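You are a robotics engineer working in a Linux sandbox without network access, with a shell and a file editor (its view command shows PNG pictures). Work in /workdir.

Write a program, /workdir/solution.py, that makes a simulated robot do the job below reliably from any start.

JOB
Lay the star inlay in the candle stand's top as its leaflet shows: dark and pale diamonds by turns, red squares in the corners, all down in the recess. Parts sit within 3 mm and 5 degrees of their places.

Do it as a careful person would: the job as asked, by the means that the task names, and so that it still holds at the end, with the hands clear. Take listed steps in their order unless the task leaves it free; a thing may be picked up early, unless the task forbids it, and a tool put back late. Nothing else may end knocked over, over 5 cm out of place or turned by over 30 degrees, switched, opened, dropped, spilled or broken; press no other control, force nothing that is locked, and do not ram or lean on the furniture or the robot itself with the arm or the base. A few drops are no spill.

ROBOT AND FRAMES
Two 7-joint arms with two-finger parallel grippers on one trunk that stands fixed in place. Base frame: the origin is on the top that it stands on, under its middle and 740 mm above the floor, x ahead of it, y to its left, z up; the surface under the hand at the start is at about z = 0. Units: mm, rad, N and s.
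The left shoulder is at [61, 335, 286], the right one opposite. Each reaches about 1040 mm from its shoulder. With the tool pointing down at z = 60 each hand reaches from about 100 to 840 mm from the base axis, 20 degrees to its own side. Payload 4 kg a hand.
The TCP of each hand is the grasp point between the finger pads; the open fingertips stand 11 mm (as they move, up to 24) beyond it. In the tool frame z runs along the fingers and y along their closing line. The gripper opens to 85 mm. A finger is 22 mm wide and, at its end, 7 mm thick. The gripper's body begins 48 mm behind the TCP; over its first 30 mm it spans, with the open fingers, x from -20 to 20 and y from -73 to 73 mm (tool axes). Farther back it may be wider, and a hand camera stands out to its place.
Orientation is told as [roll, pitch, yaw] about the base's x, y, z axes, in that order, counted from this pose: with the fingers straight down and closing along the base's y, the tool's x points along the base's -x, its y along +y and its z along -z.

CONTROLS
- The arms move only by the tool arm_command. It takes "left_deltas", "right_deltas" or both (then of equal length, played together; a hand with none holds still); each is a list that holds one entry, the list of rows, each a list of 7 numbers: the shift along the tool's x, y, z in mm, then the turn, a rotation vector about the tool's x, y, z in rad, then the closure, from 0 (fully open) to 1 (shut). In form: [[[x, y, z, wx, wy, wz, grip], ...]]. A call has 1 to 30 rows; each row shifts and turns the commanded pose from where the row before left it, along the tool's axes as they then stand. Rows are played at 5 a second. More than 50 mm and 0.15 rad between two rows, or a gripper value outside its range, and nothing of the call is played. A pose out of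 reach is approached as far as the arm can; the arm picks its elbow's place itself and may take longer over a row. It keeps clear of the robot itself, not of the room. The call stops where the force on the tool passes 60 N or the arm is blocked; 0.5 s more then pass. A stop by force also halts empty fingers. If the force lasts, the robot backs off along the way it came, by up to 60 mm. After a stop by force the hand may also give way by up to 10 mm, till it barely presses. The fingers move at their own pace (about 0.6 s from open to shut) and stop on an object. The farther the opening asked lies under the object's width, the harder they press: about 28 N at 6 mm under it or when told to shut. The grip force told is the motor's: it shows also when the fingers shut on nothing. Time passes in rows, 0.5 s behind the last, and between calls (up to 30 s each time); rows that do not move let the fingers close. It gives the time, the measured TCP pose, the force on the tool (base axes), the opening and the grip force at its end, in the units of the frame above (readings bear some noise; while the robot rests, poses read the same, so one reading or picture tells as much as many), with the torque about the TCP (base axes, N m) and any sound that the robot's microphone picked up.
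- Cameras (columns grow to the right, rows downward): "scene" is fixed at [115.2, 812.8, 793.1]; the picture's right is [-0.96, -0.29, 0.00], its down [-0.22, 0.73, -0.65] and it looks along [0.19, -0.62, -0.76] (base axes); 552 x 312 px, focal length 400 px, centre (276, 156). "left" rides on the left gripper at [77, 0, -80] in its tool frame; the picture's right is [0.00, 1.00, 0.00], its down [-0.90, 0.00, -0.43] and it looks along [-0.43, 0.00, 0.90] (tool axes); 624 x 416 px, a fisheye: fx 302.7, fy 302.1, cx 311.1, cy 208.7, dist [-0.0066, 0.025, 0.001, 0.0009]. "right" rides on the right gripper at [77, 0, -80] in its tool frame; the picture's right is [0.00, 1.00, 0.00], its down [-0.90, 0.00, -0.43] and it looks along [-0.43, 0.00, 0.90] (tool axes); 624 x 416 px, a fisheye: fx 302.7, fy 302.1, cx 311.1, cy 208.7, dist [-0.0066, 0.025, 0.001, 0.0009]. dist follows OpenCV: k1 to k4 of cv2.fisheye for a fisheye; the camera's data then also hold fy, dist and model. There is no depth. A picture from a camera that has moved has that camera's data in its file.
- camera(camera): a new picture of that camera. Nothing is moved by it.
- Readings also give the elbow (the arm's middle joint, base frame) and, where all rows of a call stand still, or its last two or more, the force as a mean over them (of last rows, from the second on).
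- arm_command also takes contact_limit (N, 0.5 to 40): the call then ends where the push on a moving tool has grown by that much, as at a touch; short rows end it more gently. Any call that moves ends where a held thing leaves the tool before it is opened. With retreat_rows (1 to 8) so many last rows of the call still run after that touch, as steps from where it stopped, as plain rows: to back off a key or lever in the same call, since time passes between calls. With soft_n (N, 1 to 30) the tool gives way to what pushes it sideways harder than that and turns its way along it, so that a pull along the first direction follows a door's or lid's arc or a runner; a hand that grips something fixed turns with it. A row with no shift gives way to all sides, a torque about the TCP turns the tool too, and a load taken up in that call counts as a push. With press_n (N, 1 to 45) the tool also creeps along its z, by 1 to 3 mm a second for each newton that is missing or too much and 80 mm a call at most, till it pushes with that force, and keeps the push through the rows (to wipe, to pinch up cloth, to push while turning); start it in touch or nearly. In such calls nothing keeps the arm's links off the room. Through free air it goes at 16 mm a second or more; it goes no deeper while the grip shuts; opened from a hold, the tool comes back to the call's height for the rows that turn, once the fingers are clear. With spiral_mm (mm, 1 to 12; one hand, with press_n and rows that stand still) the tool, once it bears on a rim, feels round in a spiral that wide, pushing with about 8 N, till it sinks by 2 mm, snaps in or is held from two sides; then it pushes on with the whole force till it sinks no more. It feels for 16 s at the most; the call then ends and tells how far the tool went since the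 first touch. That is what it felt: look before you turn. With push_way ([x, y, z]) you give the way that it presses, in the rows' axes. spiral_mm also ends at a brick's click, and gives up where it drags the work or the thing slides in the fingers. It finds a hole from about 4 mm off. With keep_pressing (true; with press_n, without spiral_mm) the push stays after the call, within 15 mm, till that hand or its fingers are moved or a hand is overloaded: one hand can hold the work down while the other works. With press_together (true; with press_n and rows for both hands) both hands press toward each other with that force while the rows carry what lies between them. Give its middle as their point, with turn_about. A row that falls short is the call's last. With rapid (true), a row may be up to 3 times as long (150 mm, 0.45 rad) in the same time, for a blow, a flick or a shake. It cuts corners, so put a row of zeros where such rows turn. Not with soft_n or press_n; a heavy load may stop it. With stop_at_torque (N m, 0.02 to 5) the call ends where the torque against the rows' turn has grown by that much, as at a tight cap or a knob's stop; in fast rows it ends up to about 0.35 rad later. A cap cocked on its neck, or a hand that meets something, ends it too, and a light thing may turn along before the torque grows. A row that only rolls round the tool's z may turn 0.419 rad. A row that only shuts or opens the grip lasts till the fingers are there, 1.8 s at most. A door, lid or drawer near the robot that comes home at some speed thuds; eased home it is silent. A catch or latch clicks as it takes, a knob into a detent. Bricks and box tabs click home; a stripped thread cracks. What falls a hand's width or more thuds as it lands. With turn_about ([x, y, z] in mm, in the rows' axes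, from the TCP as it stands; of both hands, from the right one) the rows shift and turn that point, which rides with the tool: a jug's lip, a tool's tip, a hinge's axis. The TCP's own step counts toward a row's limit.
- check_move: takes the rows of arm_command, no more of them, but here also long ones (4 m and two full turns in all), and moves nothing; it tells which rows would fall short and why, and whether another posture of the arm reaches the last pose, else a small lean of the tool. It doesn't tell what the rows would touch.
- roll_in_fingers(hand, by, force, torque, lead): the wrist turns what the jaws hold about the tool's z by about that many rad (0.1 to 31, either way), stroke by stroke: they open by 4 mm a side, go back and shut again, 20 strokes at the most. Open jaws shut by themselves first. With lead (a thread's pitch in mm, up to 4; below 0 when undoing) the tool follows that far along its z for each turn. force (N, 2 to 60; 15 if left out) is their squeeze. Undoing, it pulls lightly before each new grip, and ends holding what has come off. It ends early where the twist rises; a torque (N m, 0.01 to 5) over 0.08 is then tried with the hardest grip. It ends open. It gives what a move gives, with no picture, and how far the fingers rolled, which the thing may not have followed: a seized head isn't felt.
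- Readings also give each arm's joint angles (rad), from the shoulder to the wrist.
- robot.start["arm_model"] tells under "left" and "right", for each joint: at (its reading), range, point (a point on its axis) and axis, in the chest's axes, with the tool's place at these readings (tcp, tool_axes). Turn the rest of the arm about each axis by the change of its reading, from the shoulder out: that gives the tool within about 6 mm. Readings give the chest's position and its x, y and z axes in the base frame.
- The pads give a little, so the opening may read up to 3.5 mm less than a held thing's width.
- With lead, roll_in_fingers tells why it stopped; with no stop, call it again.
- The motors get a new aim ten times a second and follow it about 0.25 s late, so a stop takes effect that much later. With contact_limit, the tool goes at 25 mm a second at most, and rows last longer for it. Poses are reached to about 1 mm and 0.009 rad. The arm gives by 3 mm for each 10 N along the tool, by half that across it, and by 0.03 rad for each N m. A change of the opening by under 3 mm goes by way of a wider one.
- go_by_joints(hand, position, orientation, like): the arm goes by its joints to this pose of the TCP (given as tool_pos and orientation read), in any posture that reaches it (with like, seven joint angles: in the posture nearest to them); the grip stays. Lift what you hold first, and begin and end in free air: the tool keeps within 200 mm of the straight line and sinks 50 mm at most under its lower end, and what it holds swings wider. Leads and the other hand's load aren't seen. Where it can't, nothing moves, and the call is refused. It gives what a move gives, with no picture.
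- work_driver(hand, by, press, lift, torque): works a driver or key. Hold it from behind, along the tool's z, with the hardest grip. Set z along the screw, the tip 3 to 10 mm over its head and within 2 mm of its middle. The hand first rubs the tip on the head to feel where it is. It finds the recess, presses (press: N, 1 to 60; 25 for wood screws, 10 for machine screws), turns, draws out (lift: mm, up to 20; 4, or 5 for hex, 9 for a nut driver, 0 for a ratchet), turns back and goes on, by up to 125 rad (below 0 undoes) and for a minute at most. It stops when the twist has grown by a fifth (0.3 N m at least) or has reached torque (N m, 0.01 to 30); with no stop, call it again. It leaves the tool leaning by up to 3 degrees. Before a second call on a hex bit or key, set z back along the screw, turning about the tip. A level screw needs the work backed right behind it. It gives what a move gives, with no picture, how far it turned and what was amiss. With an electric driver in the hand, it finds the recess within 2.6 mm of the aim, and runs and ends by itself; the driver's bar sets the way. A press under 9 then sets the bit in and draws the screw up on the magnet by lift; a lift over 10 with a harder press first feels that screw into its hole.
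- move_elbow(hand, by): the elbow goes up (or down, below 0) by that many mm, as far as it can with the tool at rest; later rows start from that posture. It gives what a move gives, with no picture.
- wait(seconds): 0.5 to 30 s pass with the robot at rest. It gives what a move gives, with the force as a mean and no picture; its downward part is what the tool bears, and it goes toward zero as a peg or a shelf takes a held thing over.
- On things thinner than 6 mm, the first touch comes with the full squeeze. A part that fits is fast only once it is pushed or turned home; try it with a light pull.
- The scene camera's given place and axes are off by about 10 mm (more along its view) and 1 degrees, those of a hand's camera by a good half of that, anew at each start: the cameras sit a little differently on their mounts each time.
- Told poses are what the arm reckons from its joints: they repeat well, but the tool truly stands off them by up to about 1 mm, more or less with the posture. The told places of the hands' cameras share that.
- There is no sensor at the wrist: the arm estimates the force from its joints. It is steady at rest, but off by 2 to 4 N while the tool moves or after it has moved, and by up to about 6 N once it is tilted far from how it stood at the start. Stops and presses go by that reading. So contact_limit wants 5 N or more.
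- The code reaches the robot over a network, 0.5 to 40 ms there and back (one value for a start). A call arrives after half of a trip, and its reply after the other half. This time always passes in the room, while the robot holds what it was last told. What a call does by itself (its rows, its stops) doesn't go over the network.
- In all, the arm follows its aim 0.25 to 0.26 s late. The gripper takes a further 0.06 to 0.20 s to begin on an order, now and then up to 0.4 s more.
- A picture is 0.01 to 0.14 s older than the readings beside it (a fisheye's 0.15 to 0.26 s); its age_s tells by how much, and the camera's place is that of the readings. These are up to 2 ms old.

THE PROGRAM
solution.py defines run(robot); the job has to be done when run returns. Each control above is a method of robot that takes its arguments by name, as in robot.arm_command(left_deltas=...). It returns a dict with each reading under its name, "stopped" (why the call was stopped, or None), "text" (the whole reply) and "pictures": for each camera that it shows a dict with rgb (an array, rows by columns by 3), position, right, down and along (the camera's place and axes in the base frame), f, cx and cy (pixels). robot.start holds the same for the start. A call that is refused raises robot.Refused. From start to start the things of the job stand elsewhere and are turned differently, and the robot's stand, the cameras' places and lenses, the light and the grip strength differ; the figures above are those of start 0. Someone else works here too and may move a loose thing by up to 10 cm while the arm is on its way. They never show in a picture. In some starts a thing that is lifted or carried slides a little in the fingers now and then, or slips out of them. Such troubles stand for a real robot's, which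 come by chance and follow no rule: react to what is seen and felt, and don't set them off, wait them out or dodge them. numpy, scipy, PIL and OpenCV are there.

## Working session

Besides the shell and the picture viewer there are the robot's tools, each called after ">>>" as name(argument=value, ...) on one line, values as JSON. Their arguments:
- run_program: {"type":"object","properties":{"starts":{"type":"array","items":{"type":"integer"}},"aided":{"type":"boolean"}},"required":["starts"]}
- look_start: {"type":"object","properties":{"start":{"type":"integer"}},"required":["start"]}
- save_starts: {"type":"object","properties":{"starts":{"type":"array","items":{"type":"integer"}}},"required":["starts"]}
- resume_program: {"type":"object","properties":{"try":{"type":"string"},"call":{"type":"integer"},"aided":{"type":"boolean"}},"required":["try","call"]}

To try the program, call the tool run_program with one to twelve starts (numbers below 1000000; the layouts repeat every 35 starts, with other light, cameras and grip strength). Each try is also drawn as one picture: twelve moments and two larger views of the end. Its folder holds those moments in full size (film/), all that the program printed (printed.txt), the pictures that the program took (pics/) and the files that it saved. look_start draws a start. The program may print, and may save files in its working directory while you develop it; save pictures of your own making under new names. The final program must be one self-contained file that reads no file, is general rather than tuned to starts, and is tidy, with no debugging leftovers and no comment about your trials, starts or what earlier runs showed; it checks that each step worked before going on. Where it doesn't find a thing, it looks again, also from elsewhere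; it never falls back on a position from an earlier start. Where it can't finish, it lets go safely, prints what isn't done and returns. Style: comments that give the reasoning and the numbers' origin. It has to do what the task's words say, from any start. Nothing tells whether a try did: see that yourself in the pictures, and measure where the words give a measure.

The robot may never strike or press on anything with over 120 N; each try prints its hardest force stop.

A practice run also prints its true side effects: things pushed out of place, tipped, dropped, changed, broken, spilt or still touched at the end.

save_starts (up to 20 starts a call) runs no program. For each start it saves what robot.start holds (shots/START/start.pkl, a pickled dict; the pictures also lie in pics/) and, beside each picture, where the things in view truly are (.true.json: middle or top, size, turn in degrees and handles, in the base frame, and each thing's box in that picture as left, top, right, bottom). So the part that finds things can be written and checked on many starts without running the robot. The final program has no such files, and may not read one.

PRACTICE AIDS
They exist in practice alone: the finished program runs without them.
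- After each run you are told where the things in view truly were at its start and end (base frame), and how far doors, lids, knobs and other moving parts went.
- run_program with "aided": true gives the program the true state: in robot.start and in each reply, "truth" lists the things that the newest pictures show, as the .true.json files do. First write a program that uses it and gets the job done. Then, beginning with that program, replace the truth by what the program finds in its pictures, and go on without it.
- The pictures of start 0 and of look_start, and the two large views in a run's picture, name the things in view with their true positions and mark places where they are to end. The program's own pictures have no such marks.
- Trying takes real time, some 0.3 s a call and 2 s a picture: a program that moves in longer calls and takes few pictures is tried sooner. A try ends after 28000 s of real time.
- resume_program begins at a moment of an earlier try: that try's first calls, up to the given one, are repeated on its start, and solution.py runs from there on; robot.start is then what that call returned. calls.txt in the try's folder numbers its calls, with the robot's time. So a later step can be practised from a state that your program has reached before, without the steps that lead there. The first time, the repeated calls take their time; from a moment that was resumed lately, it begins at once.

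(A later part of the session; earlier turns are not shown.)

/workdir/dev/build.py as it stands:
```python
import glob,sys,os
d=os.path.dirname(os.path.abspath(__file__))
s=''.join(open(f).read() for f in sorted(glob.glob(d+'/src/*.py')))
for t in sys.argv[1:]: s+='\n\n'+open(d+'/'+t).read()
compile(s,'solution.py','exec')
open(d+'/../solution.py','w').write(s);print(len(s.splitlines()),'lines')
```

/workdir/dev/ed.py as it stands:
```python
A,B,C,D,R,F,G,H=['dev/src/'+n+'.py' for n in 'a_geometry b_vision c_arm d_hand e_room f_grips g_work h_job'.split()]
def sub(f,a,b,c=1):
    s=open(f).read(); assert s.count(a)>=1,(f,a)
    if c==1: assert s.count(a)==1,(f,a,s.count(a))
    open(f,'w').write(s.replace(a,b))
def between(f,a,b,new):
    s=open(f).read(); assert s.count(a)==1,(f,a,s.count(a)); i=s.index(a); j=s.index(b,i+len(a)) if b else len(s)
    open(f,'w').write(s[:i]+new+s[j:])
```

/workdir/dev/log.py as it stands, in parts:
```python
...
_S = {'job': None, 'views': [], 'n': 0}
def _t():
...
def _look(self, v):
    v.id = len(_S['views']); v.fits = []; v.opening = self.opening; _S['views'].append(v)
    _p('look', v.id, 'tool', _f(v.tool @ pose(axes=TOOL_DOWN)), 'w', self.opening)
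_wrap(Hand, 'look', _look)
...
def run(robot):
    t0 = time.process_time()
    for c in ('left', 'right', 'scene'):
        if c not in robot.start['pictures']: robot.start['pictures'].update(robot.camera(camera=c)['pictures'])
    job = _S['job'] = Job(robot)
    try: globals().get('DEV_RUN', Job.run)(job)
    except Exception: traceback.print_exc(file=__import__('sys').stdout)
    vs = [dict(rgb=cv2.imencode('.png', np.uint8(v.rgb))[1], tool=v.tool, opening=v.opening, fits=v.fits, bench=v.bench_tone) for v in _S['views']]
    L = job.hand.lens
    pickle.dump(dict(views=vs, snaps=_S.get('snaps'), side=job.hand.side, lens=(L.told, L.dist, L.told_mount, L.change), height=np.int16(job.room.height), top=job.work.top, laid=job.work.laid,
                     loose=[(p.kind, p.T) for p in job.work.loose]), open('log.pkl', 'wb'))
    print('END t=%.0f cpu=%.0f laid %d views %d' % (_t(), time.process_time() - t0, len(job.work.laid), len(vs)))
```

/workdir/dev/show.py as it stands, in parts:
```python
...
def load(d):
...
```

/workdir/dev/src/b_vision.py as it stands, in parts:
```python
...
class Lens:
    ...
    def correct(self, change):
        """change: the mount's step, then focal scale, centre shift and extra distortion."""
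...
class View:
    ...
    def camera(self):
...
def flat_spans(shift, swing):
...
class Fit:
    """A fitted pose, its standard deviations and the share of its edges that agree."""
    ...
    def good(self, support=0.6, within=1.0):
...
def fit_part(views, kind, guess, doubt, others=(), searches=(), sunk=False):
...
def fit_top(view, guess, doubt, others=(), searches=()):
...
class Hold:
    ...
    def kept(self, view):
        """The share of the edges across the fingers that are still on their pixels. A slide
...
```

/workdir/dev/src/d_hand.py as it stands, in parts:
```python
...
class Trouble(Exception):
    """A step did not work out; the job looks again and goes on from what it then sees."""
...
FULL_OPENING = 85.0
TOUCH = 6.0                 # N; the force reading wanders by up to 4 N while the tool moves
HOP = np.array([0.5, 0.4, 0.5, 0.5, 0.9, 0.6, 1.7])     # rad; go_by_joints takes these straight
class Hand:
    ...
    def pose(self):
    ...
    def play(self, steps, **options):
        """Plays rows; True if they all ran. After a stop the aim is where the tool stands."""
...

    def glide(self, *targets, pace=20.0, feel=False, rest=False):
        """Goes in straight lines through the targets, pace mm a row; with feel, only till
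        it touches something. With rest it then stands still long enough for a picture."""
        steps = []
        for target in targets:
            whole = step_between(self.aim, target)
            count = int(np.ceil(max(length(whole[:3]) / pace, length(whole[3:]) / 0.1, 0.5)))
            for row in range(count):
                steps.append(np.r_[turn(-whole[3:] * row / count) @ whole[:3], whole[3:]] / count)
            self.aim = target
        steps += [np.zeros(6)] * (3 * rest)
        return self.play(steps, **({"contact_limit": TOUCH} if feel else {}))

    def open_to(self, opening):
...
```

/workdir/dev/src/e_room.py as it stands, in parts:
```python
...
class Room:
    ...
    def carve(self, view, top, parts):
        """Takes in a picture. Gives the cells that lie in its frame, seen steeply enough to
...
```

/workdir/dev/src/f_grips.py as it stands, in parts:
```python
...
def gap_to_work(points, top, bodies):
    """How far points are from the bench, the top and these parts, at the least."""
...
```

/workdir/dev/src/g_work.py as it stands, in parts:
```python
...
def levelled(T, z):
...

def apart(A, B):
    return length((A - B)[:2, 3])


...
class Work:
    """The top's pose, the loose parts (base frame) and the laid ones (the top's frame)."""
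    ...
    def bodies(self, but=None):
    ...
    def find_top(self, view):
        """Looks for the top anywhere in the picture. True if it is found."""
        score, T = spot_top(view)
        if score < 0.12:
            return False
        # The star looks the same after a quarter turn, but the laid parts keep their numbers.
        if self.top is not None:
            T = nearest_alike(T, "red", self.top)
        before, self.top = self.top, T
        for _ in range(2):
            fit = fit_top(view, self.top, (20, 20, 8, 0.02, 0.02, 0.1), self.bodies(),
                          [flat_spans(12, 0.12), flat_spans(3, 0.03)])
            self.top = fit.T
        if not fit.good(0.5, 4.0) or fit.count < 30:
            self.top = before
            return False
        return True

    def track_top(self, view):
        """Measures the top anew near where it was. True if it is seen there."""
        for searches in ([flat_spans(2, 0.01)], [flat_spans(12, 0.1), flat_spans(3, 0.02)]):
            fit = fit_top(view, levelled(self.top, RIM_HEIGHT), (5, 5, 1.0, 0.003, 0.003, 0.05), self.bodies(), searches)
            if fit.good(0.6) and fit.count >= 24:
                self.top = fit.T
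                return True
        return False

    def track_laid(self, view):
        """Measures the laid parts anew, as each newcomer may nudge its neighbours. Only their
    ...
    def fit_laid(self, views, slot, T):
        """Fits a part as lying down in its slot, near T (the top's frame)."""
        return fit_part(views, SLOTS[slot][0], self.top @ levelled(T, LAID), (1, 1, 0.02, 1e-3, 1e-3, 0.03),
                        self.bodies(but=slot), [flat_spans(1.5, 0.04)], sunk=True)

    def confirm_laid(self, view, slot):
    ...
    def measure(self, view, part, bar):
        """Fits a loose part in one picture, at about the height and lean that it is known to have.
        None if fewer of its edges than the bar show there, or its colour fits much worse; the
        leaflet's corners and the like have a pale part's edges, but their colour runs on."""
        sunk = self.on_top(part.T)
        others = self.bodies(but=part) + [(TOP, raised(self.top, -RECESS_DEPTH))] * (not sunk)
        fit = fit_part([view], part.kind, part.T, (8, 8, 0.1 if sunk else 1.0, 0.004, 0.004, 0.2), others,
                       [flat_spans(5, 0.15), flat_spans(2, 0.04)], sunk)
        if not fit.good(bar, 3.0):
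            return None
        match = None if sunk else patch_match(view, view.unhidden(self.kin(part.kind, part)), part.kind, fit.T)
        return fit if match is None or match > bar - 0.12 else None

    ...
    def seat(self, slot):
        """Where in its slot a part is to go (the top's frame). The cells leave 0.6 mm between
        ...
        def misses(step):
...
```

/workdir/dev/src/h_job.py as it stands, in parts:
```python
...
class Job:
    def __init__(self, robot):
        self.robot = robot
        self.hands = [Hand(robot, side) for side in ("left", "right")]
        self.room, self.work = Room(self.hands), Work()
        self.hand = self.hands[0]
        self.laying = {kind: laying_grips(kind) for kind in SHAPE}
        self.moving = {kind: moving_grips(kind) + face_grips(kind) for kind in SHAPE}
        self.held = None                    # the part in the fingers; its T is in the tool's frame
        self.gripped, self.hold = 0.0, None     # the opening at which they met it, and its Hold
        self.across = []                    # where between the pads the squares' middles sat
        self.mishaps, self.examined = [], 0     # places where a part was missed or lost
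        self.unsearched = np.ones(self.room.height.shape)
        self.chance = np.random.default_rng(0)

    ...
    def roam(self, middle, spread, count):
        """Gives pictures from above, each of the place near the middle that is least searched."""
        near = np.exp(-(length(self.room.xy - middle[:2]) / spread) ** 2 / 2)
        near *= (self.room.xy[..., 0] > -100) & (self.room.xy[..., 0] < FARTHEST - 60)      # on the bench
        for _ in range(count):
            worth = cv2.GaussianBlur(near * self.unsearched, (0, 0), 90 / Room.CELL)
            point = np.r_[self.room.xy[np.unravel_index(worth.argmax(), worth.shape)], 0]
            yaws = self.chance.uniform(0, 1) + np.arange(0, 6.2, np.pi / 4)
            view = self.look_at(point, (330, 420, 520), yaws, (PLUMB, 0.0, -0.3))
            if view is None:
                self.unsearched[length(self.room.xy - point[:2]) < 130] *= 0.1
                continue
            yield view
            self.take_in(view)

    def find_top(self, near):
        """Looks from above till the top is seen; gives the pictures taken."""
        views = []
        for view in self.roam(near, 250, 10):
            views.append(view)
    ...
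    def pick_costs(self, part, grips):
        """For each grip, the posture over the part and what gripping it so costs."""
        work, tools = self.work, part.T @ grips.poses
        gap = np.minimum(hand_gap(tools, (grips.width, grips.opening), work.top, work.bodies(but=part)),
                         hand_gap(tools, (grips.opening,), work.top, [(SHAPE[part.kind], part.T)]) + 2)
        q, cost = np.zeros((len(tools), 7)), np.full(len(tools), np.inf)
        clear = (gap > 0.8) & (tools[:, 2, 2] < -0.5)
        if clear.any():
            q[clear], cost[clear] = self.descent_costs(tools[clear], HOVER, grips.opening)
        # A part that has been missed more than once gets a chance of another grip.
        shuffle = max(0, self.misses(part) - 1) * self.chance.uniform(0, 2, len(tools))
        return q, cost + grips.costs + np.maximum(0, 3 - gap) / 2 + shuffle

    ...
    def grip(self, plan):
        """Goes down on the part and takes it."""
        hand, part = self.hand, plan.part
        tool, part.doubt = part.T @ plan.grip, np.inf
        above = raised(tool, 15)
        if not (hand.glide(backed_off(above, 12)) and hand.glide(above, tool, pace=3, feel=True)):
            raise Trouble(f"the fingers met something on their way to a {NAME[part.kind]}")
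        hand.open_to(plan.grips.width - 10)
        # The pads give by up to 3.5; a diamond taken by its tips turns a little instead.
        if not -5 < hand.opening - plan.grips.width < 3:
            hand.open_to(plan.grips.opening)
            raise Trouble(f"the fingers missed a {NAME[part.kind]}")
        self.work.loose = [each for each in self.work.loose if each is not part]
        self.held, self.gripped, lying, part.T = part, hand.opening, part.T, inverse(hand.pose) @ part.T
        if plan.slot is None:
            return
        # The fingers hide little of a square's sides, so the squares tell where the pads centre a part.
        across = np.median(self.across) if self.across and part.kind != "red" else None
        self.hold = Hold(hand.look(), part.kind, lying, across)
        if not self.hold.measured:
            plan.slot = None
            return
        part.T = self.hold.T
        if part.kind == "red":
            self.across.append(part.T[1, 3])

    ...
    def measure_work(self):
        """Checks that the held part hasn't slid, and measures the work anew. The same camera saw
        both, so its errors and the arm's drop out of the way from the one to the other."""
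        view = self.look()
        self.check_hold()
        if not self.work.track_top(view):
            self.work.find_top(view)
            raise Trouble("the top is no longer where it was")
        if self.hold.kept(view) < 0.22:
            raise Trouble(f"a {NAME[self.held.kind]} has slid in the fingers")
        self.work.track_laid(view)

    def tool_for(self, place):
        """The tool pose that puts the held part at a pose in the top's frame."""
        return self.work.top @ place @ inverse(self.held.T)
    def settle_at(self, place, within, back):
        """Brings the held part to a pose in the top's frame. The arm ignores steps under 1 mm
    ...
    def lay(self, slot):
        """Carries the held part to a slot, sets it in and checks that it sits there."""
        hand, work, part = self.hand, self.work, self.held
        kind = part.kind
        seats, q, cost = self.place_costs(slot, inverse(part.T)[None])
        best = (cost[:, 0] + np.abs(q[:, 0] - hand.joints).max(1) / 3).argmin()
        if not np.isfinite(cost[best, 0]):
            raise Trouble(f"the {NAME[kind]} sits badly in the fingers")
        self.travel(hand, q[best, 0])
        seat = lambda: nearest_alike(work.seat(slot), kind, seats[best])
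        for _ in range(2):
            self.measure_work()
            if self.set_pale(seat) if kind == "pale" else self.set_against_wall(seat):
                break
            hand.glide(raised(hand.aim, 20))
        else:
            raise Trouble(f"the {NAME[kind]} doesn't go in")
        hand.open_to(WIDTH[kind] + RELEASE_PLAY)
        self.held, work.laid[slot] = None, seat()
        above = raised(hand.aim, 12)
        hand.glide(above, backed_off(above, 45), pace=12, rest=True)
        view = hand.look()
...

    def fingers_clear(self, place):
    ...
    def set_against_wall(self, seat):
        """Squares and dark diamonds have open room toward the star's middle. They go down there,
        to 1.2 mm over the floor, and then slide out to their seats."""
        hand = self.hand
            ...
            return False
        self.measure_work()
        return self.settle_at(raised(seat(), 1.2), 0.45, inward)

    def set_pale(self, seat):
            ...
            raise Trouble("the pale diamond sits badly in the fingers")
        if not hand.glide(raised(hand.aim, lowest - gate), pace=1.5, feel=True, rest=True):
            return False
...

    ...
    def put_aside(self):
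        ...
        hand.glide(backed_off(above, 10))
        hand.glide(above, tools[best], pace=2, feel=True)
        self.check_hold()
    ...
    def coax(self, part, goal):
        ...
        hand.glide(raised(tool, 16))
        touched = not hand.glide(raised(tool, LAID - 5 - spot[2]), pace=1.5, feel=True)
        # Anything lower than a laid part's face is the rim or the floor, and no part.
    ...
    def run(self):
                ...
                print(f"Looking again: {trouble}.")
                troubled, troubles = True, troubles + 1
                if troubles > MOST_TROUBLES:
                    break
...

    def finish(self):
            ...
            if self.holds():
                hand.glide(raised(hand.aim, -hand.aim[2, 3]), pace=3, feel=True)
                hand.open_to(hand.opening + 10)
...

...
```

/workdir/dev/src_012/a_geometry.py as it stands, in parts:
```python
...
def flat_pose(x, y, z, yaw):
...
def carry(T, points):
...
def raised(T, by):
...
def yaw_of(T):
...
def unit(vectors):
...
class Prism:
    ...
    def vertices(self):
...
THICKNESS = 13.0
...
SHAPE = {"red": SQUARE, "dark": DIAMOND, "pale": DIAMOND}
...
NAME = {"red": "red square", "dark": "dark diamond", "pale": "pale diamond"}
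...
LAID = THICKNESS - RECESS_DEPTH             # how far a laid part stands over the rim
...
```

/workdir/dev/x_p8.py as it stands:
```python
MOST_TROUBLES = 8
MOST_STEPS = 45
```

```bash
cd /workdir && awk '$1>178 && $1<422' runs/019_start1/log.txt | cut -c1-230; echo; awk '$1>302' runs/019_start14/log.txt | cut -c1-300
```

```text
 178.5 look 20 tool (190.6 144.5 108.1 y-101.6 t17.8) w 47.3
 178.5   top True (256.2 205.1 24.0 y-11.6 t0.1) sup 0.96 n97
 178.5   LAID 2 True exp [ 0.57 -0.57] -0.0 | [ 0.6  -0.75 -0.  ] [ 0.  -0.   0.1] s1.00 n18
 178.5 PLAN red (539.9 491.3 12.9 y23.4 t0.0) slot 1 cost 5.6 tilt 34 open 52 q [-0.26  0.53 -0.    2.38 -0.23 -0.37  0.09]
 178.5   via [[407.0, 445.0, 108.0], [510.0, 479.0, 110.0]]
 190.8 look 21 tool (509.0 477.8 109.9 y-148.3 t11.2) w 47.3
 190.8   loose p(137,-89,13) p(389,479,13) d(151,403,13) d(364,396,13) p(270,380,13) d(200,26,13) d(263,-61,13) p(355,21,13) r(541,491,13)
 190.8 PLAN red (540.5 491.2 12.7 y23.9 t0.0) slot 1 cost 5.2 tilt 34 open 52 q [ 0.04  0.55  0.39  2.39  0.29 -0.37 -0.48]
 197.1 look 22 tool (494.5 450.7 159.5 y-134.7 t25.1) w 47.3
 197.1 PLAN red (540.2 490.8 12.7 y23.8 t0.0) slot 1 cost 5.2 tilt 34 open 52 q [ 0.04  0.55  0.39  2.39  0.29 -0.37 -0.48]
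 199.7   via [[393.0, 360.0, 156.0], [495.0, 471.0, 85.0]]
 209.4 look 23 tool (493.4 469.6 84.4 y-156.3 t33.9) w 52.0
 209.4 TROUBLE a red square is no longer where it was (493.4 469.6 84.4 y-156.3 t33.9)
 209.4 RECOVER
 211.3 INSPECT
 217.7 look 24 tool (250.6 206.8 126.7 y-136.4 t5.8) w 85.3
 221.7 look 25 tool (253.9 209.8 126.7 y167.5 t5.8) w 85.3
 227.2 look 26 tool (261.0 206.0 126.3 y73.9 t5.6) w 85.3
 227.2   top True (256.3 205.1 24.0 y-11.5 t0.0) sup 0.93 n123
 227.2   top True (256.4 204.9 23.9 y-11.6 t0.1) sup 0.97 n112
 227.2   top True (255.9 204.6 23.5 y-11.6 t0.1) sup 0.99 n115
 227.2   SLOT 0 True True col 1.0 | [ 0.77 -0.71 -0.  ] [0. 0. 0.] s0.91 n60 | [ 0.9  -0.76 -0.48] [-0.  -0.2  0.1] s0.94 n62
 227.2   SLOT 2 True True col 1.0 | [ 0.68 -0.87  0.  ] [0.  0.  0.3] s0.94 n50 | [ 0.55 -0.93  0.38] [ 1.9  0.7 -0. ] s0.98 n58
 227.2   SLOT 3 True True col 1.0 | [ 0.69 -0.55  0.  ] [ 0.  -0.  -0.3] s0.95 n55 | [ 0.69 -0.71 -0.01] [ 1.1 -0.  -0.1] s0.98 n59
 227.2   FOUND missing [] 
 227.2 EXAMINE [539.92 491.31  12.88]
 231.2   via [[450.0, 445.0, 281.0], [553.0, 468.0, 291.0]]
 238.1 look 27 tool (552.2 467.6 290.5 y108.3 t5.8) w 85.3
 243.3 look 28 tool (453.4 498.9 438.4 y178.5 t25.1) w 85.3
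 252.3 look 29 tool (437.2 602.4 421.2 y-49.6 t6.0) w 85.3
 252.3   fallen red (622.3 455.9 13.0 y22.5 t0.0) -> (621.5 453.5 13.9 y24.0 t3.6) s0.60 n29
 252.3   standing red 0.65 (625.5 456.0 13.7 y-67.3 t118.7)
 252.3   FOUND missing [] r(621.5 453.5 13.9 y24.0 t3.6)
 252.3 SEEK
 252.3 PLAN red (621.5 453.5 13.9 y24.0 t3.6) slot None cost 13.9 tilt 0 open 47 q [-0.2   0.82  0.    1.35  0.07  0.96 -1.83]
 269.6 look 30 tool (573.2 391.1 360.8 y-123.8 t25.1) w 85.3
 269.6 PLAN red (621.2 453.7 13.9 y23.1 t3.6) slot None cost 13.9 tilt 0 open 47 q [-0.2   0.82  0.    1.35  0.07  0.96 -1.82]
 274.1 look 31 tool (575.1 389.9 361.0 y-121.9 t25.1) w 85.3
 274.1 PLAN red (621.2 453.9 13.8 y23.6 t3.6) slot None cost 13.9 tilt 0 open 47 q [-0.2   0.82  0.    1.35  0.07  0.96 -1.83]
 277.8   via [[517.0, 456.0, 401.0], [590.0, 465.0, 273.0], [616.0, 460.0, 87.0]]
 284.9 look 32 tool (616.5 460.1 87.0 y-66.5 t3.3) w 47.3
 291.9 TROUBLE the fingers missed a red square (618.3 464.3 36.1 y-65.9 t3.6)
 291.9 RECOVER
 292.8 INSPECT
 295.5   via [[269.0, 280.0, 124.0], [248.0, 183.0, 123.0]]
 314.5 look 33 tool (247.8 182.6 123.9 y-98.2 t5.6) w 85.3
 322.9 look 34 tool (253.6 209.5 126.0 y167.3 t5.8) w 85.3
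 328.9 look 35 tool (260.9 204.4 125.7 y61.5 t5.7) w 85.3
 328.9   top True (256.2 205.1 24.1 y-11.5 t0.1) sup 0.94 n105
 328.9   top True (256.0 204.8 23.9 y-11.6 t0.0) sup 0.96 n112
 328.9   top True (256.0 204.7 23.8 y-11.6 t0.1) sup 1.00 n116
 328.9   SLOT 0 True True col 1.0 | [ 0.66 -0.79 -0.  ] [ 0.  -0.  -0.1] s0.98 n65 | [ 0.77 -0.97 -0.39] [ 0.7 -0.3  0. ] s0.98 n65
 328.9   SLOT 2 True True col 1.0 | [ 0.65 -0.67  0.  ] [0.  0.  0.3] s0.89 n42 | [ 0.7  -0.74  0.39] [ 1.7  1.2 -0.1] s1.00 n47
 328.9   SLOT 3 True True col 1.0 | [ 0.69 -0.54 -0.  ] [ 0.  -0.  -0.6] s0.98 n47 | [ 0.72 -0.79 -0.17] [ 1.6  0.2 -0.3] s1.00 n51
 328.9   FOUND missing [] r(622.1 454.4 13.6 y24.0 t3.6)
 328.9 EXAMINE [621.5  453.47  13.92]
 333.0   via [[474.0, 304.0, 367.0], [574.0, 309.0, 421.0]]
 341.1 look 36 tool (573.1 309.8 421.2 y69.5 t5.8) w 85.3
 347.3 look 37 tool (535.4 467.7 439.1 y173.6 t25.2) w 85.3
 356.1 look 38 tool (609.2 476.5 291.0 y-74.6 t5.5) w 85.3
 356.1   loose d(200,26,13) d(263,-61,13) p(137,-89,13) p(355,21,13) d(151,402,13) d(364,396,13) p(270,380,13) p(388,479,13)
 356.1   loose d(200,26,13) d(263,-61,13) p(137,-89,13) d(151,402,13) r(627,456,13) d(364,396,13) p(270,380,13) p(355,21,13) p(388,479,13)
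 356.1   FOUND missing [] 
 356.1 SEEK
 356.1 PLAN red (627.0 456.4 12.9 y22.5 t0.0) slot None cost 9.1 tilt 0 open 52 q [-0.21  0.86  0.    1.29 -0.    1.   -1.75]
 363.8   via [[530.0, 453.0, 391.0], [629.0, 451.0, 81.0]]
 369.6 look 39 tool (629.1 450.2 80.8 y-67.3 t0.2) w 52.0
 375.9   picked None w 41.5 37.0
 378.2 PUT_ASIDE
 378.2   via [[473.0, 420.0, 106.0], [463.0, 315.0, 81.0]]
 384.1 look 40 tool (462.8 314.4 80.6 y-60.0 t0.5) w 41.5
 391.7 look 41 tool (463.1 315.1 80.8 y-60.0 t0.5) w 55.1
 391.7 PLAN red (460.2 320.3 14.1 y29.7 t0.0) slot 1 cost 2.8 tilt -18 open 52 q [-0.59  0.54 -0.41  2.13 -0.24  0.43 -1.64]
 398.0 look 42 tool (445.8 344.3 86.8 y-60.6 t17.9) w 52.4
 404.0 look 43 tool (454.5 330.3 32.1 y-58.8 t18.0) w 41.5
 404.0   hold True moved [-0.4  -0.34  0.13] sup 0.41 n12 at [-5.37 -0.51 20.26] bias [-0.69 -0.37  0.25]
 404.0   picked 1 w 41.5 36.9
 406.4   via [[337.0, 260.0, 107.0], [240.0, 260.0, 89.0]]
 412.8 look 44 tool (238.9 259.7 89.3 y168.5 t18.2) w 41.5
 412.8   top True (256.6 204.8 23.9 y-11.6 t0.1) sup 0.99 n78
 412.8   kept 0.67
 416.4 look 45 tool (229.7 259.9 51.2 y168.5 t18.2) w 41.5
 416.4   top True (256.7 204.8 24.1 y-11.5 t0.1) sup 1.00 n60
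 416.4   kept 0.50
 417.8   settled True [0.08 0.23 0.47] rot [-3.64 -2.04  2.36] F [1.7, 0.1, -2.3]
 420.9 look 46 tool (242.1 259.5 108.1 y168.5 t18.1) w 47.3
 420.9   top True (256.6 204.7 24.0 y-11.5 t0.1) sup 1.00 n84
 420.9   LAID 1 True exp [ 0.57 -0.57] -0.0 | [ 0.53 -0.39 -0.  ] [0.  0.  0.4] s0.75 n18
 420.9 PLAN dark (364.2 396.0 12.8 y132.6 t0.0) slot 7 cost 2.0 tilt -10 open 40 q [-0.12  0.48  0.    2.11  0.14  0.71  0.44]

 302.9 look 40 tool (334.3 164.4 108.9 y-135.1 t10.0) w 34.8
 302.9   top True (291.2 145.6 23.8 y0.1 t0.1) sup 0.95 n109
 302.9   LAID 4 True exp [1.28 0.04] 0.0 | [0.42 0.03 0.  ] [ 0.  -0.  -1.2] s0.92 n22
 302.9 PLAN dark (168.8 416.7 12.9 y50.2 t0.0) slot None cost 11.9 tilt 52 open 85 q [ 0.72  0.89  0.57  2.12 -0.01  1.04 -2.58]
 309.9 look 41 tool (224.5 401.4 101.6 y-17.2 t25.4) w 34.8
 309.9   loose p(179,-65,13) p(277,-51,13) p(290,457,13) d(171,418,13) p(168,323,13)
 309.9 PLAN dark (170.8 417.9 12.7 y48.4 t0.0) slot None cost 11.6 tilt 52 open 85 q [ 0.74  0.89  0.57  2.13 -0.    1.03 -2.58]
 313.6 look 42 tool (217.5 383.0 102.0 y-38.0 t25.0) w 34.8
 313.6 PLAN dark (170.4 416.9 12.7 y49.4 t0.0) slot None cost 11.6 tilt 52 open 85 q [ 0.73  0.89  0.57  2.13 -0.01  1.04 -2.58]
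 319.8 look 43 tool (228.3 367.2 75.3 y-40.5 t51.9) w 85.2
 325.6 STOP stopped in row 13 (left hand): the force on the tool changed by as much as was asked; the commanded pose now lies on the row's line, as far along as the tool got (174.4 412.8 21.3 y-41.2 t52.1) [1.2, -2.9, 0.8]
 325.6 TROUBLE the fingers met something on their way to a dark diamond (174.4 412.8 21.3 y-41.2 t52.1)
 325.6 RECOVER
 326.5 INSPECT
 329.5   via [[257.0, 261.0, 94.0], [289.0, 142.0, 130.0]]
 336.9 look 44 tool (289.2 141.9 130.3 y-136.2 t6.0) w 85.2
 341.6 look 45 tool (287.4 145.7 130.2 y153.5 t5.8) w 85.2
 347.3 look 46 tool (291.5 148.9 130.4 y60.0 t5.8) w 85.2
 347.3   top True (291.4 145.5 24.0 y0.2 t0.1) sup 0.97 n109
 347.3   top True (291.2 145.3 23.9 y0.0 t0.1) sup 0.95 n105
 347.3   top True (290.8 145.0 23.8 y0.1 t0.0) sup 1.00 n110
 347.3   SLOT 0 True True col 1.0 | [ 0.86 -0.48  0.  ] [0. 0. 0.] s0.85 n56 | [ 1.11 -0.5   0.28] [ 0.4  2.4 -0.1] s1.00 n66
 347.3   SLOT 1 True True col 1.0 | [ 0.57 -0.62 -0.  ] [0. 0. 0.] s0.86 n62 | [ 0.78 -0.58  0.22] [ 0.2  2.1 -0.2] s0.99 n71
 347.3   SLOT 2 True True col 1.0 | [ 0.7 -0.7 -0. ] [0.  0.  0.6] s1.00 n66 | [ 0.87 -0.73  0.03] [1.6 1.8 0.2] s1.00 n72
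 347.3   SLOT 3 True True col 1.0 | [ 0.69 -0.5  -0.  ] [ 0.  0. -0.] s0.97 n58 | [ 0.75 -0.63 -0.19] [ 1.6  0.5 -0. ] s0.97 n64
 347.3   SLOT 4 True True col 1.0 | [0.85 0.35 0.  ] [-0.  -0.  -0.9] s0.67 n48 | [0.95 0.57 0.43] [-3.7 -0.3 -0.6] s0.77 n46
 347.3   SLOT 6 True True col 1.0 | [-0.64 -0.52 -0.  ] [0.  0.  0.8] s0.76 n41 | [-0.32 -0.48  0.78] [3.3 2.8 0.2] s0.87 n52
 347.3   SLOT 7 True True col 1.0 | [ 0.18 -0.16  0.  ] [ 0.  -0.  -0.3] s0.84 n51 | [ 0.12 -0.5   0.36] [2.9 0.3 0.2] s0.78 n56
 347.3   FOUND missing [] 
 347.3 EXAMINE [168.79 416.67  12.91]
 355.9 look 47 tool (222.3 355.6 284.4 y132.7 t6.1) w 85.2
 360.6 look 48 tool (293.0 496.4 426.4 y-146.7 t5.7) w 85.2
 360.6   via [[233.0, 387.0, 247.0], [221.0, 385.0, 129.0]]
 373.8 look 49 tool (221.8 384.4 129.4 y-32.3 t25.3) w 85.2
 373.8   FOUND missing [] 
 373.8 SEEK
 373.8 PLAN dark (170.7 417.0 12.9 y49.5 t0.0) slot None cost 11.4 tilt 28 open 52 q [-0.14  0.53  0.41  2.29 -0.1   0.84 -2.78]
 384.3 look 50 tool (204.3 426.4 84.6 y15.6 t28.1) w 52.4
 390.8   picked None w 29.5 35.7
 393.1 PUT_ASIDE
 393.1   via [[287.0, 377.0, 193.0], [397.0, 366.0, 85.0]]
 401.2 look 51 tool (397.5 365.1 85.3 y-93.6 t28.1) w 29.5
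 403.7 STOP stopped in row 5 (left hand): the force on the tool changed by as much as was asked; the commanded pose now lies on the row's line, as far along as the tool got (399.2 384.4 50.5 y-93.6 t28.1) [1.2, -5.7, -1.1]
 407.0 look 52 tool (396.2 366.2 85.2 y-94.1 t28.1) w 43.2
 407.0 PLAN dark (400.1 388.0 12.3 y-64.8 t0.0) slot 5 cost 2.3 tilt 0 open 40 q [-0.19  0.45  0.    2.17 -0.    0.53 -2.21]
```

```bash
cd /workdir && ls runs/019_start1/pics | grep png | head -60 | tr '\n' ' '; cat dev/mont.py
```

```text
000_left.png 000_right.png 000_scene.png 015_left.png 021_left.png 027_left.png 033_left.png 039_left.png 043_left.png 050_left.png 056_left.png 062_left.png 066_left.png 077_left.png 083_left.png 089_left.png 095_left.png 098_left.png 110_left.png 116_left.png 121_left.png 127_left.png 131_left.png 135_left.png 143_left.png 148_left.png 157_left.png 164_left.png 167_left.png 170_left.png 177_left.png 181_left.png 186_left.png 191_left.png 194_left.png 201_left.png 222_left.png 226_left.png 229_left.png 237_left.png 241_left.png 246_left.png 252_left.png 263_left.png 269_left.png 274_left.png 279_left.png 285_left.png 288_left.png 292_left.png 296_left.png 301_left.png import sys,cv2,numpy as np
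def mont(files,out,cols=3,scale=1.0):
    ims=[cv2.imread(f) for f in files]
    h=max(i.shape[0] for i in ims);w=max(i.shape[1] for i in ims)
    rows=(len(ims)+cols-1)//cols
    M=np.zeros((rows*h,cols*w,3),np.uint8)
    for k,i in enumerate(ims):
        M[k//cols*h:k//cols*h+i.shape[0],k%cols*w:k%cols*w+i.shape[1]]=i
    if scale!=1: M=cv2.resize(M,None,fx=scale,fy=scale,interpolation=cv2.INTER_AREA if scale<1 else cv2.INTER_CUBIC)
    cv2.imwrite(out,M)
if __name__=='__main__':
    mont(sys.argv[4:],sys.argv[1],int(sys.argv[2]),float(sys.argv[3]))
```

```bash
cd /workdir && F=($(ls runs/019_start1/pics/*_left.png | tail -n +2)); python3 dev/mont.py view/a.png 3 0.8 ${F[23]} ${F[27]} ${F[28]} ${F[29]} ${F[30]} ${F[32]}
```

```text
(no output)
```

View /workdir/view/a.png

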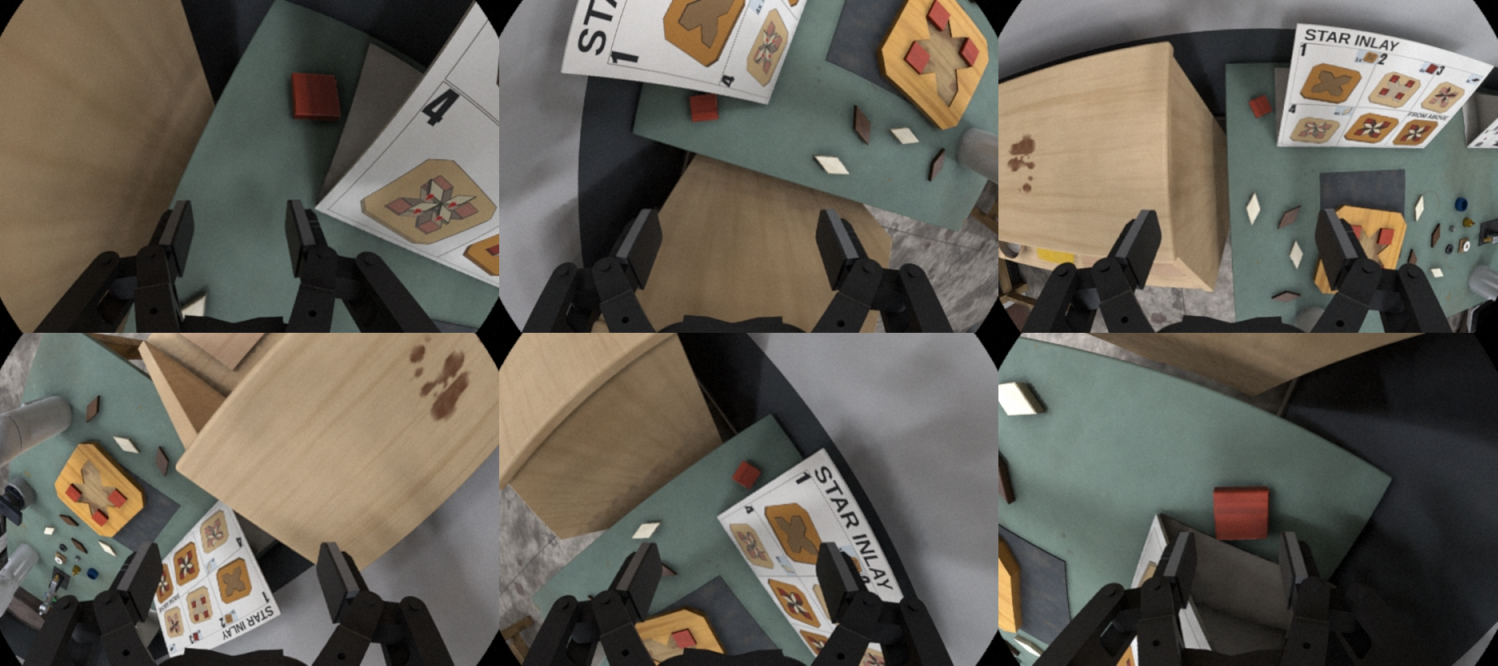

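```bash
cd /workdir && python3 - <<'E'
import glob,cv2,numpy as np
out=[]
for s,ids in ((6,(47,48,49)),(0,(46,47,48))):
    F=sorted(glob.glob(f'runs/019_start{s}/pics/*_left.png'))[1:]
    out.append(np.hstack([cv2.resize(cv2.imread(F[i])[190:330,230:400],None,fx=3,fy=3,interpolation=cv2.INTER_CUBIC) for i in ids]))
im=np.vstack(out); im=np.uint8(255*(im/255.)**0.7)
for y in range(0,im.shape[0],60): im[y,::6]=(0,255,255)
cv2.imwrite('view/a.png',im)
E
```

```text
(no output)
```

View /workdir/view/a.png

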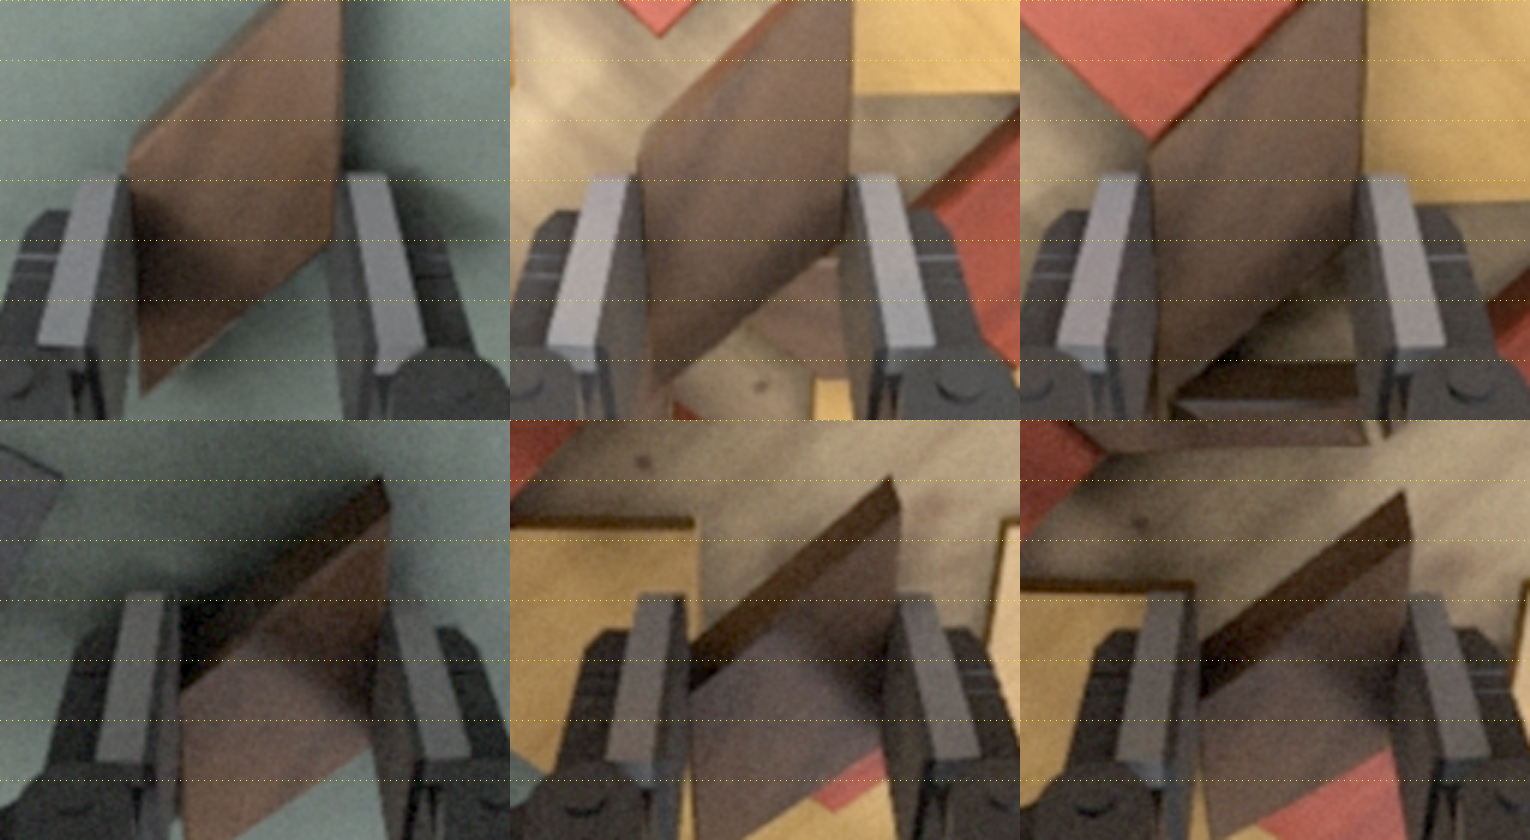

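```bash
cd /workdir && python3 - <<'E'
exec(open('dev/ed.py').read())
# --- top search over heights
between(G,"        before, self.top = self.top, T\n","    def track_top",'''        before, self.top, fits = self.top, T, []
        # Till the camera is calibrated, the top may seem to lie some 15 mm too high or too low.
        for z in (T if before is None else before)[2, 3] + np.array([0, 8, -8, 16, -16]):
            fit = Fit(seen_at(z, T, view.camera[:3, 3]))
            for _ in range(2):
                fit = fit_top(view, fit.T, (20, 20, 8, 0.02, 0.02, 0.1), self.bodies(),
                              [flat_spans(12, 0.12), flat_spans(3, 0.03)])
            fits += [fit] * (fit.good(0.5, 4.0) and fit.count >= 30)
            if fit.good(0.75, 4.0):
                break
        self.top = max(fits, key=lambda fit: fit.support).T if fits else before
        return bool(fits)

''')
sub(G,'''def apart(A, B):''','''def seen_at(z, T, eye):
    """The level pose at height z that lies on the line of sight to T."""
    return flat_pose(*(eye + (T[:3, 3] - eye) * (eye[2] - z) / (eye[2] - T[2, 3])), yaw_of(T))


def apart(A, B):''')
between(G,"        fits = []\n        for z in levels + [1.5","        return fit\n\n    def find_fallen",'''        fits = [fit_part(views, kind, seen_at(z, guess, eye), (8, 8, 6, 0.4, 0.4, 0.2), (), searches, sunk=True)
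                for z in levels + [1.5 * THICKNESS]]
        fit = max(fits, key=lambda fit: fit.count * fit.support)
        for z in levels:
            # On the bench there is nothing low to lie aslant on, so a small lean is only an error.
            if np.abs(carry(fit.T, SHAPE[kind].vertices()[:4])[:, 2] - z).max() < (4 if z == THICKNESS else 1.8):
                return fit_part(views, kind, levelled(fit.T, z), (2, 2, 0.02, 1e-3, 1e-3, 0.05), sunk=True)
''')
sub(G,"(8, 8, 0.1 if sunk else 1.0, 0.004, 0.004, 0.2), others,\n                       [flat_spans(5, 0.15), flat_spans(2, 0.04)], sunk)","(8, 8, 0.15, 0.004, 0.004, 0.2), others,\n                       [flat_spans(7, 0.15), flat_spans(2, 0.04)], sunk)")
sub(H,'''            if view is None:
                continue
            if not work.find_top(view):
                raise Trouble("the top is no longer where it was")
            views.append(view)
            tops.append(work.top)
            self.room.carve(view, work.top, [])
        if len(views) < 3:
            raise Trouble("there is too little room to look at the top")
''','''            if view is not None and work.find_top(view):
                views.append(view)
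                tops.append(work.top)
                self.room.carve(view, work.top, [])
        if len(views) < 3:
            raise Trouble("the top can't be seen from enough sides")
''')
# --- touches
sub(D,"TOUCH = 6.0                 # N; the force reading wanders by up to 4 N while the tool moves","TOUCH = 8.0                 # N; the force reading wanders by 4 N either way as the tool moves")
sub(D,'''    def glide(self, *targets, pace=20.0, feel=False, rest=False):
        """Goes in straight lines through the targets, pace mm a row; with feel, only till
        it touches something. With rest it then stands still long enough for a picture."""''','''    def glide(self, *targets, pace=20.0, rest=False, **options):
        """Goes in straight lines through the targets, pace mm a row. With rest it then stands
        still long enough for a picture."""''')
sub(D,'''        return self.play(steps, **({"contact_limit": TOUCH} if feel else {}))
''','''        return self.play(steps, **options)

    def feel_down(self, *targets, pace, rest=False):
        """Glides down till it touches something; True if it never did. As the force reading
        wanders, a touch only counts if it is felt a second time."""
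        for _ in range(2):
            if self.glide(*targets, pace=pace, rest=rest, contact_limit=TOUCH):
                return True
            targets = [T for T in targets[:-1] if T[2, 3] < self.aim[2, 3]] + [targets[-1]]
        return False
''')
sub(H,"hand.glide(above, tool, pace=3, feel=True)","hand.feel_down(above, tool, pace=3)")
sub(H,"hand.glide(raised(hand.aim, lowest - gate), pace=1.5, feel=True, rest=True)","hand.feel_down(raised(hand.aim, lowest - gate), pace=1.5, rest=True)")
sub(H,"hand.glide(above, tools[best], pace=2, feel=True)","hand.feel_down(above, tools[best], pace=2)")
sub(H,"hand.glide(raised(tool, LAID - 5 - spot[2]), pace=1.5, feel=True)","hand.feel_down(raised(tool, LAID - 6 - spot[2]), pace=1.5)")
sub(H,"hand.glide(raised(hand.aim, -hand.aim[2, 3]), pace=3, feel=True)","hand.feel_down(raised(hand.aim, -hand.aim[2, 3]), pace=3)")
between(H,"        hand = self.hand\n        inward = -2.8","            return False\n        self.measure_work()\n        return self.settle_at(raised(seat(), 1.2)",'''        def room(shift):
            place = raised(pose(shift) @ seat(), 1.2)
            outline = carry(work.top @ place, SHAPE[self.held.kind].outline(30, z=3 - THICKNESS)[0])
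            return min(gap_to_work(outline, work.top, work.bodies()).min(), self.fingers_clear(place) + 1)

        hand, work = self.hand, self.work
        if self.fingers_clear(raised(seat(), 1.2)) < 0:
            raise Trouble(f"the {NAME[self.held.kind]} sits badly in the fingers")
        inward = max((-by * unit(seat()[:3, 3] * (1, 1, 0)) for by in (2.4, 2.9, 3.6, 4.5, 5.5)), key=room)
        gate, low = (self.tool_for(raised(pose(inward) @ seat(), z)) for z in (THICKNESS + 3, 1.2))
        if not (hand.glide(gate, pace=10) and hand.feel_down(low, pace=2.6, rest=True)):
''')
sub(H,"return self.settle_at(raised(seat(), 1.2), 0.45, inward)","return self.settle_at(raised(seat(), 1.2), 0.45, 2.4 * unit(inward))")
sub(H,'''They go down there,
        to 1.2 mm over the floor, and then slide out to their seats."""''','''They go down where
        there is the most of it, to 1.2 mm over the floor, and then slide out to their seats."""''')
# --- loop breaking
sub(H,'''        if self.hold.kept(view) < 0.22:
''','''        # A shadow that hides the edges would do so again, so each alarm in a row takes more proof.
        if self.hold.kept(view) < 0.2 - 0.08 * self.alarms:
            self.alarms += 1
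''')
sub(H,"        self.held, work.laid[slot] = None, seat()\n","        self.held, self.alarms, work.laid[slot] = None, 0, seat()\n")
sub(H,"        work.track_laid(view)\n\n    def fingers_clear","        work.track_laid(view)\n        self.setbacks = 0\n\n    def fingers_clear")
sub(H,'''        # A part that has been missed more than once gets a chance of another grip.
        shuffle = max(0, self.misses(part) - 1) * self.chance.uniform(0, 2, len(tools))''','''        # After more than one setback in a row, other grips get their chance.
        shuffle = np.clip(max(self.setbacks, self.misses(part)) - 1, 0, 2) * self.chance.uniform(0, 1.5, len(tools))''')
sub(H,"        self.unsearched = np.ones","        self.setbacks = self.alarms = 0     # troubles, and slides seen, since a part was last laid\n        self.unsearched = np.ones")
sub(H,"                troubled, troubles = True, troubles + 1\n","                troubled, troubles, self.setbacks = True, troubles + 1, self.setbacks + 1\n")
L='dev/log.py'
sub(L,"v.id = len(_S['views']); v.fits = []; v.opening = self.opening; _S['views'].append(v)","v.id = len(_S['views']); v.fits = []; v.opening = self.opening\n    _S['views'].append(dict(rgb=cv2.imencode('.png', np.uint8(v.rgb))[1], tool=v.tool, opening=v.opening, fits=v.fits, bench=v.bench_tone))")
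sub(L,"    vs = [dict(rgb=cv2.imencode('.png', np.uint8(v.rgb))[1], tool=v.tool, opening=v.opening, fits=v.fits, bench=v.bench_tone) for v in _S['views']]\n","    vs = _S['views']\n")
sub(L,"print('END t=%.0f cpu=%.0f laid %d views %d' % (_t(), time.process_time() - t0, len(job.work.laid), len(vs)))","print('END t=%.0f cpu=%.0f laid %d views %d mem %d' % (_t(), time.process_time() - t0, len(job.work.laid), len(vs), __import__('resource').getrusage(0).ru_maxrss // 1024))")
E
grep -n "feel=" dev/src/*.py; cat dev/lib.py | head -40
cat > dev/t25.py <<'E'
from show import *
import time
for d in sys.argv[1:]:
    L,view=load(d);w=Work()
    for i in range(min(len(L['views']),16)):
        v=view(i);v.lens.correct(np.zeros(10));t=time.time();r=w.find_top(v);print(i,r,w.top[:3,3].round(1),'%.1fs'%(time.time()-t))
E
PYTHONPATH=dev:$PYTHONPATH python3 dev/t25.py runs/019_start17 runs/019_start21
```

```text
import glob,os,json,pickle,sys,time
_d=os.path.dirname(os.path.abspath(__file__))
for _f in sorted(glob.glob(_d+'/src/*.py')):
    exec(compile(open(_f).read(),_f,'exec'))
np.set_printoptions(suppress=True,linewidth=200,precision=2)
KIND={'walnut diamond':'dark','holly diamond':'pale','padauk square':'red'}
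def truth(s):
    th={}
    for c in ['scene','left','right']:
        for t in json.load(open(f'{_d}/../shots/{s}/pics/000_{c}.true.json'))['things']: th[(t['name'],tuple(t['centre']))]=t
    th=list(th.values())
    top=[flat_pose(*t['centre'][:2],24,np.radians(t['yaw'])) for t in th if t['name']=='candle stand top'][0]
    return top,[(KIND[t['name']],flat_pose(*t['centre'][:2],13,np.radians(t['yaw']))) for t in th if t['name'] in KIND],th
def start(s): return pickle.load(open(f'{_d}/../shots/{s}/start.pkl','rb'))
def rd(st,h): return pose(st[h+'_tool_pos'],Rotation.from_euler('xyz',st[h+'_orientation']).as_matrix()@TOOL_DOWN)
def start_views(s):
    st=start(s);out={}
    for h in ['left','right']:
        p=st['pictures'][h];out[h]=View(p,Lens(p,inverse(rd(st,h))@told_camera_pose(p)),85)
    p=st['pictures']['scene'];out['scene']=View(p,Lens(p,np.eye(4)))
    return out
def draw(view,bodies=(),edges=(),sc=2,im=None):
    if im is None: im=cv2.resize(view.rgb.astype(np.uint8),None,fx=sc,fy=sc,interpolation=cv2.INTER_CUBIC)
    f=lambda u:np.int32(((u+.5)*sc-.5)*16)
    for shape,T,col in bodies:
        c=shape if isinstance(shape,np.ndarray) else shape.corners
        cv2.polylines(im,[f(view.project(carry(T,outline_points(c,8)[0])))],True,col,1,cv2.LINE_AA,4)
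    for e,T in edges:
        if not len(e.points): continue
        at,ac=edge_pixels(view,e,T);fo,_,cl=find_edges(view,e,T,2)
        for a,b,c in zip(at,fo,cl):
            ok=c>0 and length(a-b)<1
            cv2.circle(im,tuple(f(a)),20,(0,255,0) if ok else (255,0,255),-1,cv2.LINE_AA,4)
            if not ok and c>0: cv2.line(im,tuple(f(a)),tuple(f(b)),(255,0,255),1,cv2.LINE_AA,4)
    return im
def save(ims,name='a',cols=2):
    h=max(i.shape[0] for i in ims);w=max(i.shape[1] for i in ims);rows=-(-len(ims)//cols)
    M=np.zeros((rows*h,cols*w,3),np.uint8)
    for k,i in enumerate(ims): M[k//cols*h:k//cols*h+i.shape[0],k%cols*w:k%cols*w+i.shape[1]]=i if i.ndim==3 else i[...,None]
    cv2.imwrite(f'{_d}/../view/{name}.png',M[:,:,::-1])Traceback (most recent call last):
  File "/workdir/dev/t25.py", line 6, in <module>
    v=view(i);v.lens.correct(np.zeros(10));t=time.time();r=w.find_top(v);print(i,r,w.top[:3,3].round(1),'%.1fs'%(time.time()-t))
                                                           ~~~~~~~~~~^^^
  File "/workdir/dev/src/g_work.py", line 115, in find_top
    fits += [fit] * (fit.good(0.5, 4.0) and fit.count >= 30)
            ~~~~~~^~~~~~~~~~~~~~~~~~~~~~~~~~~~~~~~~~~~~~~~~~
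TypeError: can't multiply sequence by non-int of type 'numpy.bool'
```

```bash
cd /workdir && python3 - <<'E'
exec(open('dev/ed.py').read())
sub(G,"            fits += [fit] * (fit.good(0.5, 4.0) and fit.count >= 30)\n            if fit.good(0.75, 4.0):\n                break\n","            if fit.good(0.5, 4.0) and fit.count >= 30:\n                fits.append(fit)\n                if fit.support > 0.75:\n                    break\n")
E
PYTHONPATH=dev:$PYTHONPATH python3 dev/t25.py runs/019_start17 runs/019_start21
```

```text
0 True [286.7 549.6  18.8] 0.4s
1 True [288.7 544.1  16.8] 0.4s
2 True [286.3 547.2  17.4] 0.5s
3 True [288.8 547.   16.1] 0.5s
4 True [295.6 546.6  17.8] 0.5s
5 True [293.7 543.7  16.4] 0.5s
6 True [296.  544.5  17.9] 0.5s
7 True [293.9 543.8  16.4] 0.5s
8 True [295.5 543.2  18.2] 0.4s
9 True [293.6 543.8  16.4] 0.5s
10 True [295.9 543.2  17.9] 0.4s
11 True [293.6 543.8  16.3] 0.5s
12 True [295.6 543.1  17.8] 0.5s
13 True [293.5 543.6  16.5] 0.5s
14 True [295.8 545.   17.8] 0.5s
15 True [290.4 547.8  16.2] 0.5s
0 True [243.  504.7  38.3] 0.4s
1 True [224.  500.4  33. ] 0.4s
2 True [237.3 504.   37.6] 0.5s
3 True [247.1 506.2  33.1] 0.5s
4 True [243.5 491.1  37.7] 0.5s
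5 True [243.9 490.2  38. ] 0.5s
6 True [239.5 489.4  37.5] 0.5s
7 True [242.  489.1  37.8] 0.4s
8 True [237.8 489.3  37.4] 0.5s
9 True [241.8 489.   37.7] 0.5s
10 True [237.6 489.1  37.4] 0.5s
11 True [241.8 489.   37.8] 0.4s
12 True [237.3 489.4  37.6] 0.5s
13 True [242.6 489.5  37.5] 0.4s
14 True [239.2 489.2  37.3] 0.5s
15 True [240.4 488.5  37.9] 0.5s
```

```bash
cd /workdir && python3 dev/build.py log.py x_p8.py
cat > dev/sum.sh <<'E'
#!/bin/bash
# dev/sum.sh run-number : the notable lines of each start's log
for d in runs/$1_start*; do echo "== $d"; grep -E "calib|TROUBLE|STOP|LAID [0-9]+ False|PUT_ASIDE|EXAMINE|FOUND missing (\[\] [a-z]|\['.)|COAX|SLOT [0-9]+ (False|True False)|hold False|standing" $d/log.txt | sed -e 's/: the force on the tool changed by.*as far along as the tool got//' | cut -c1-${2:-170}; done
E
chmod +x dev/sum.sh
```

```text
2363 lines
```

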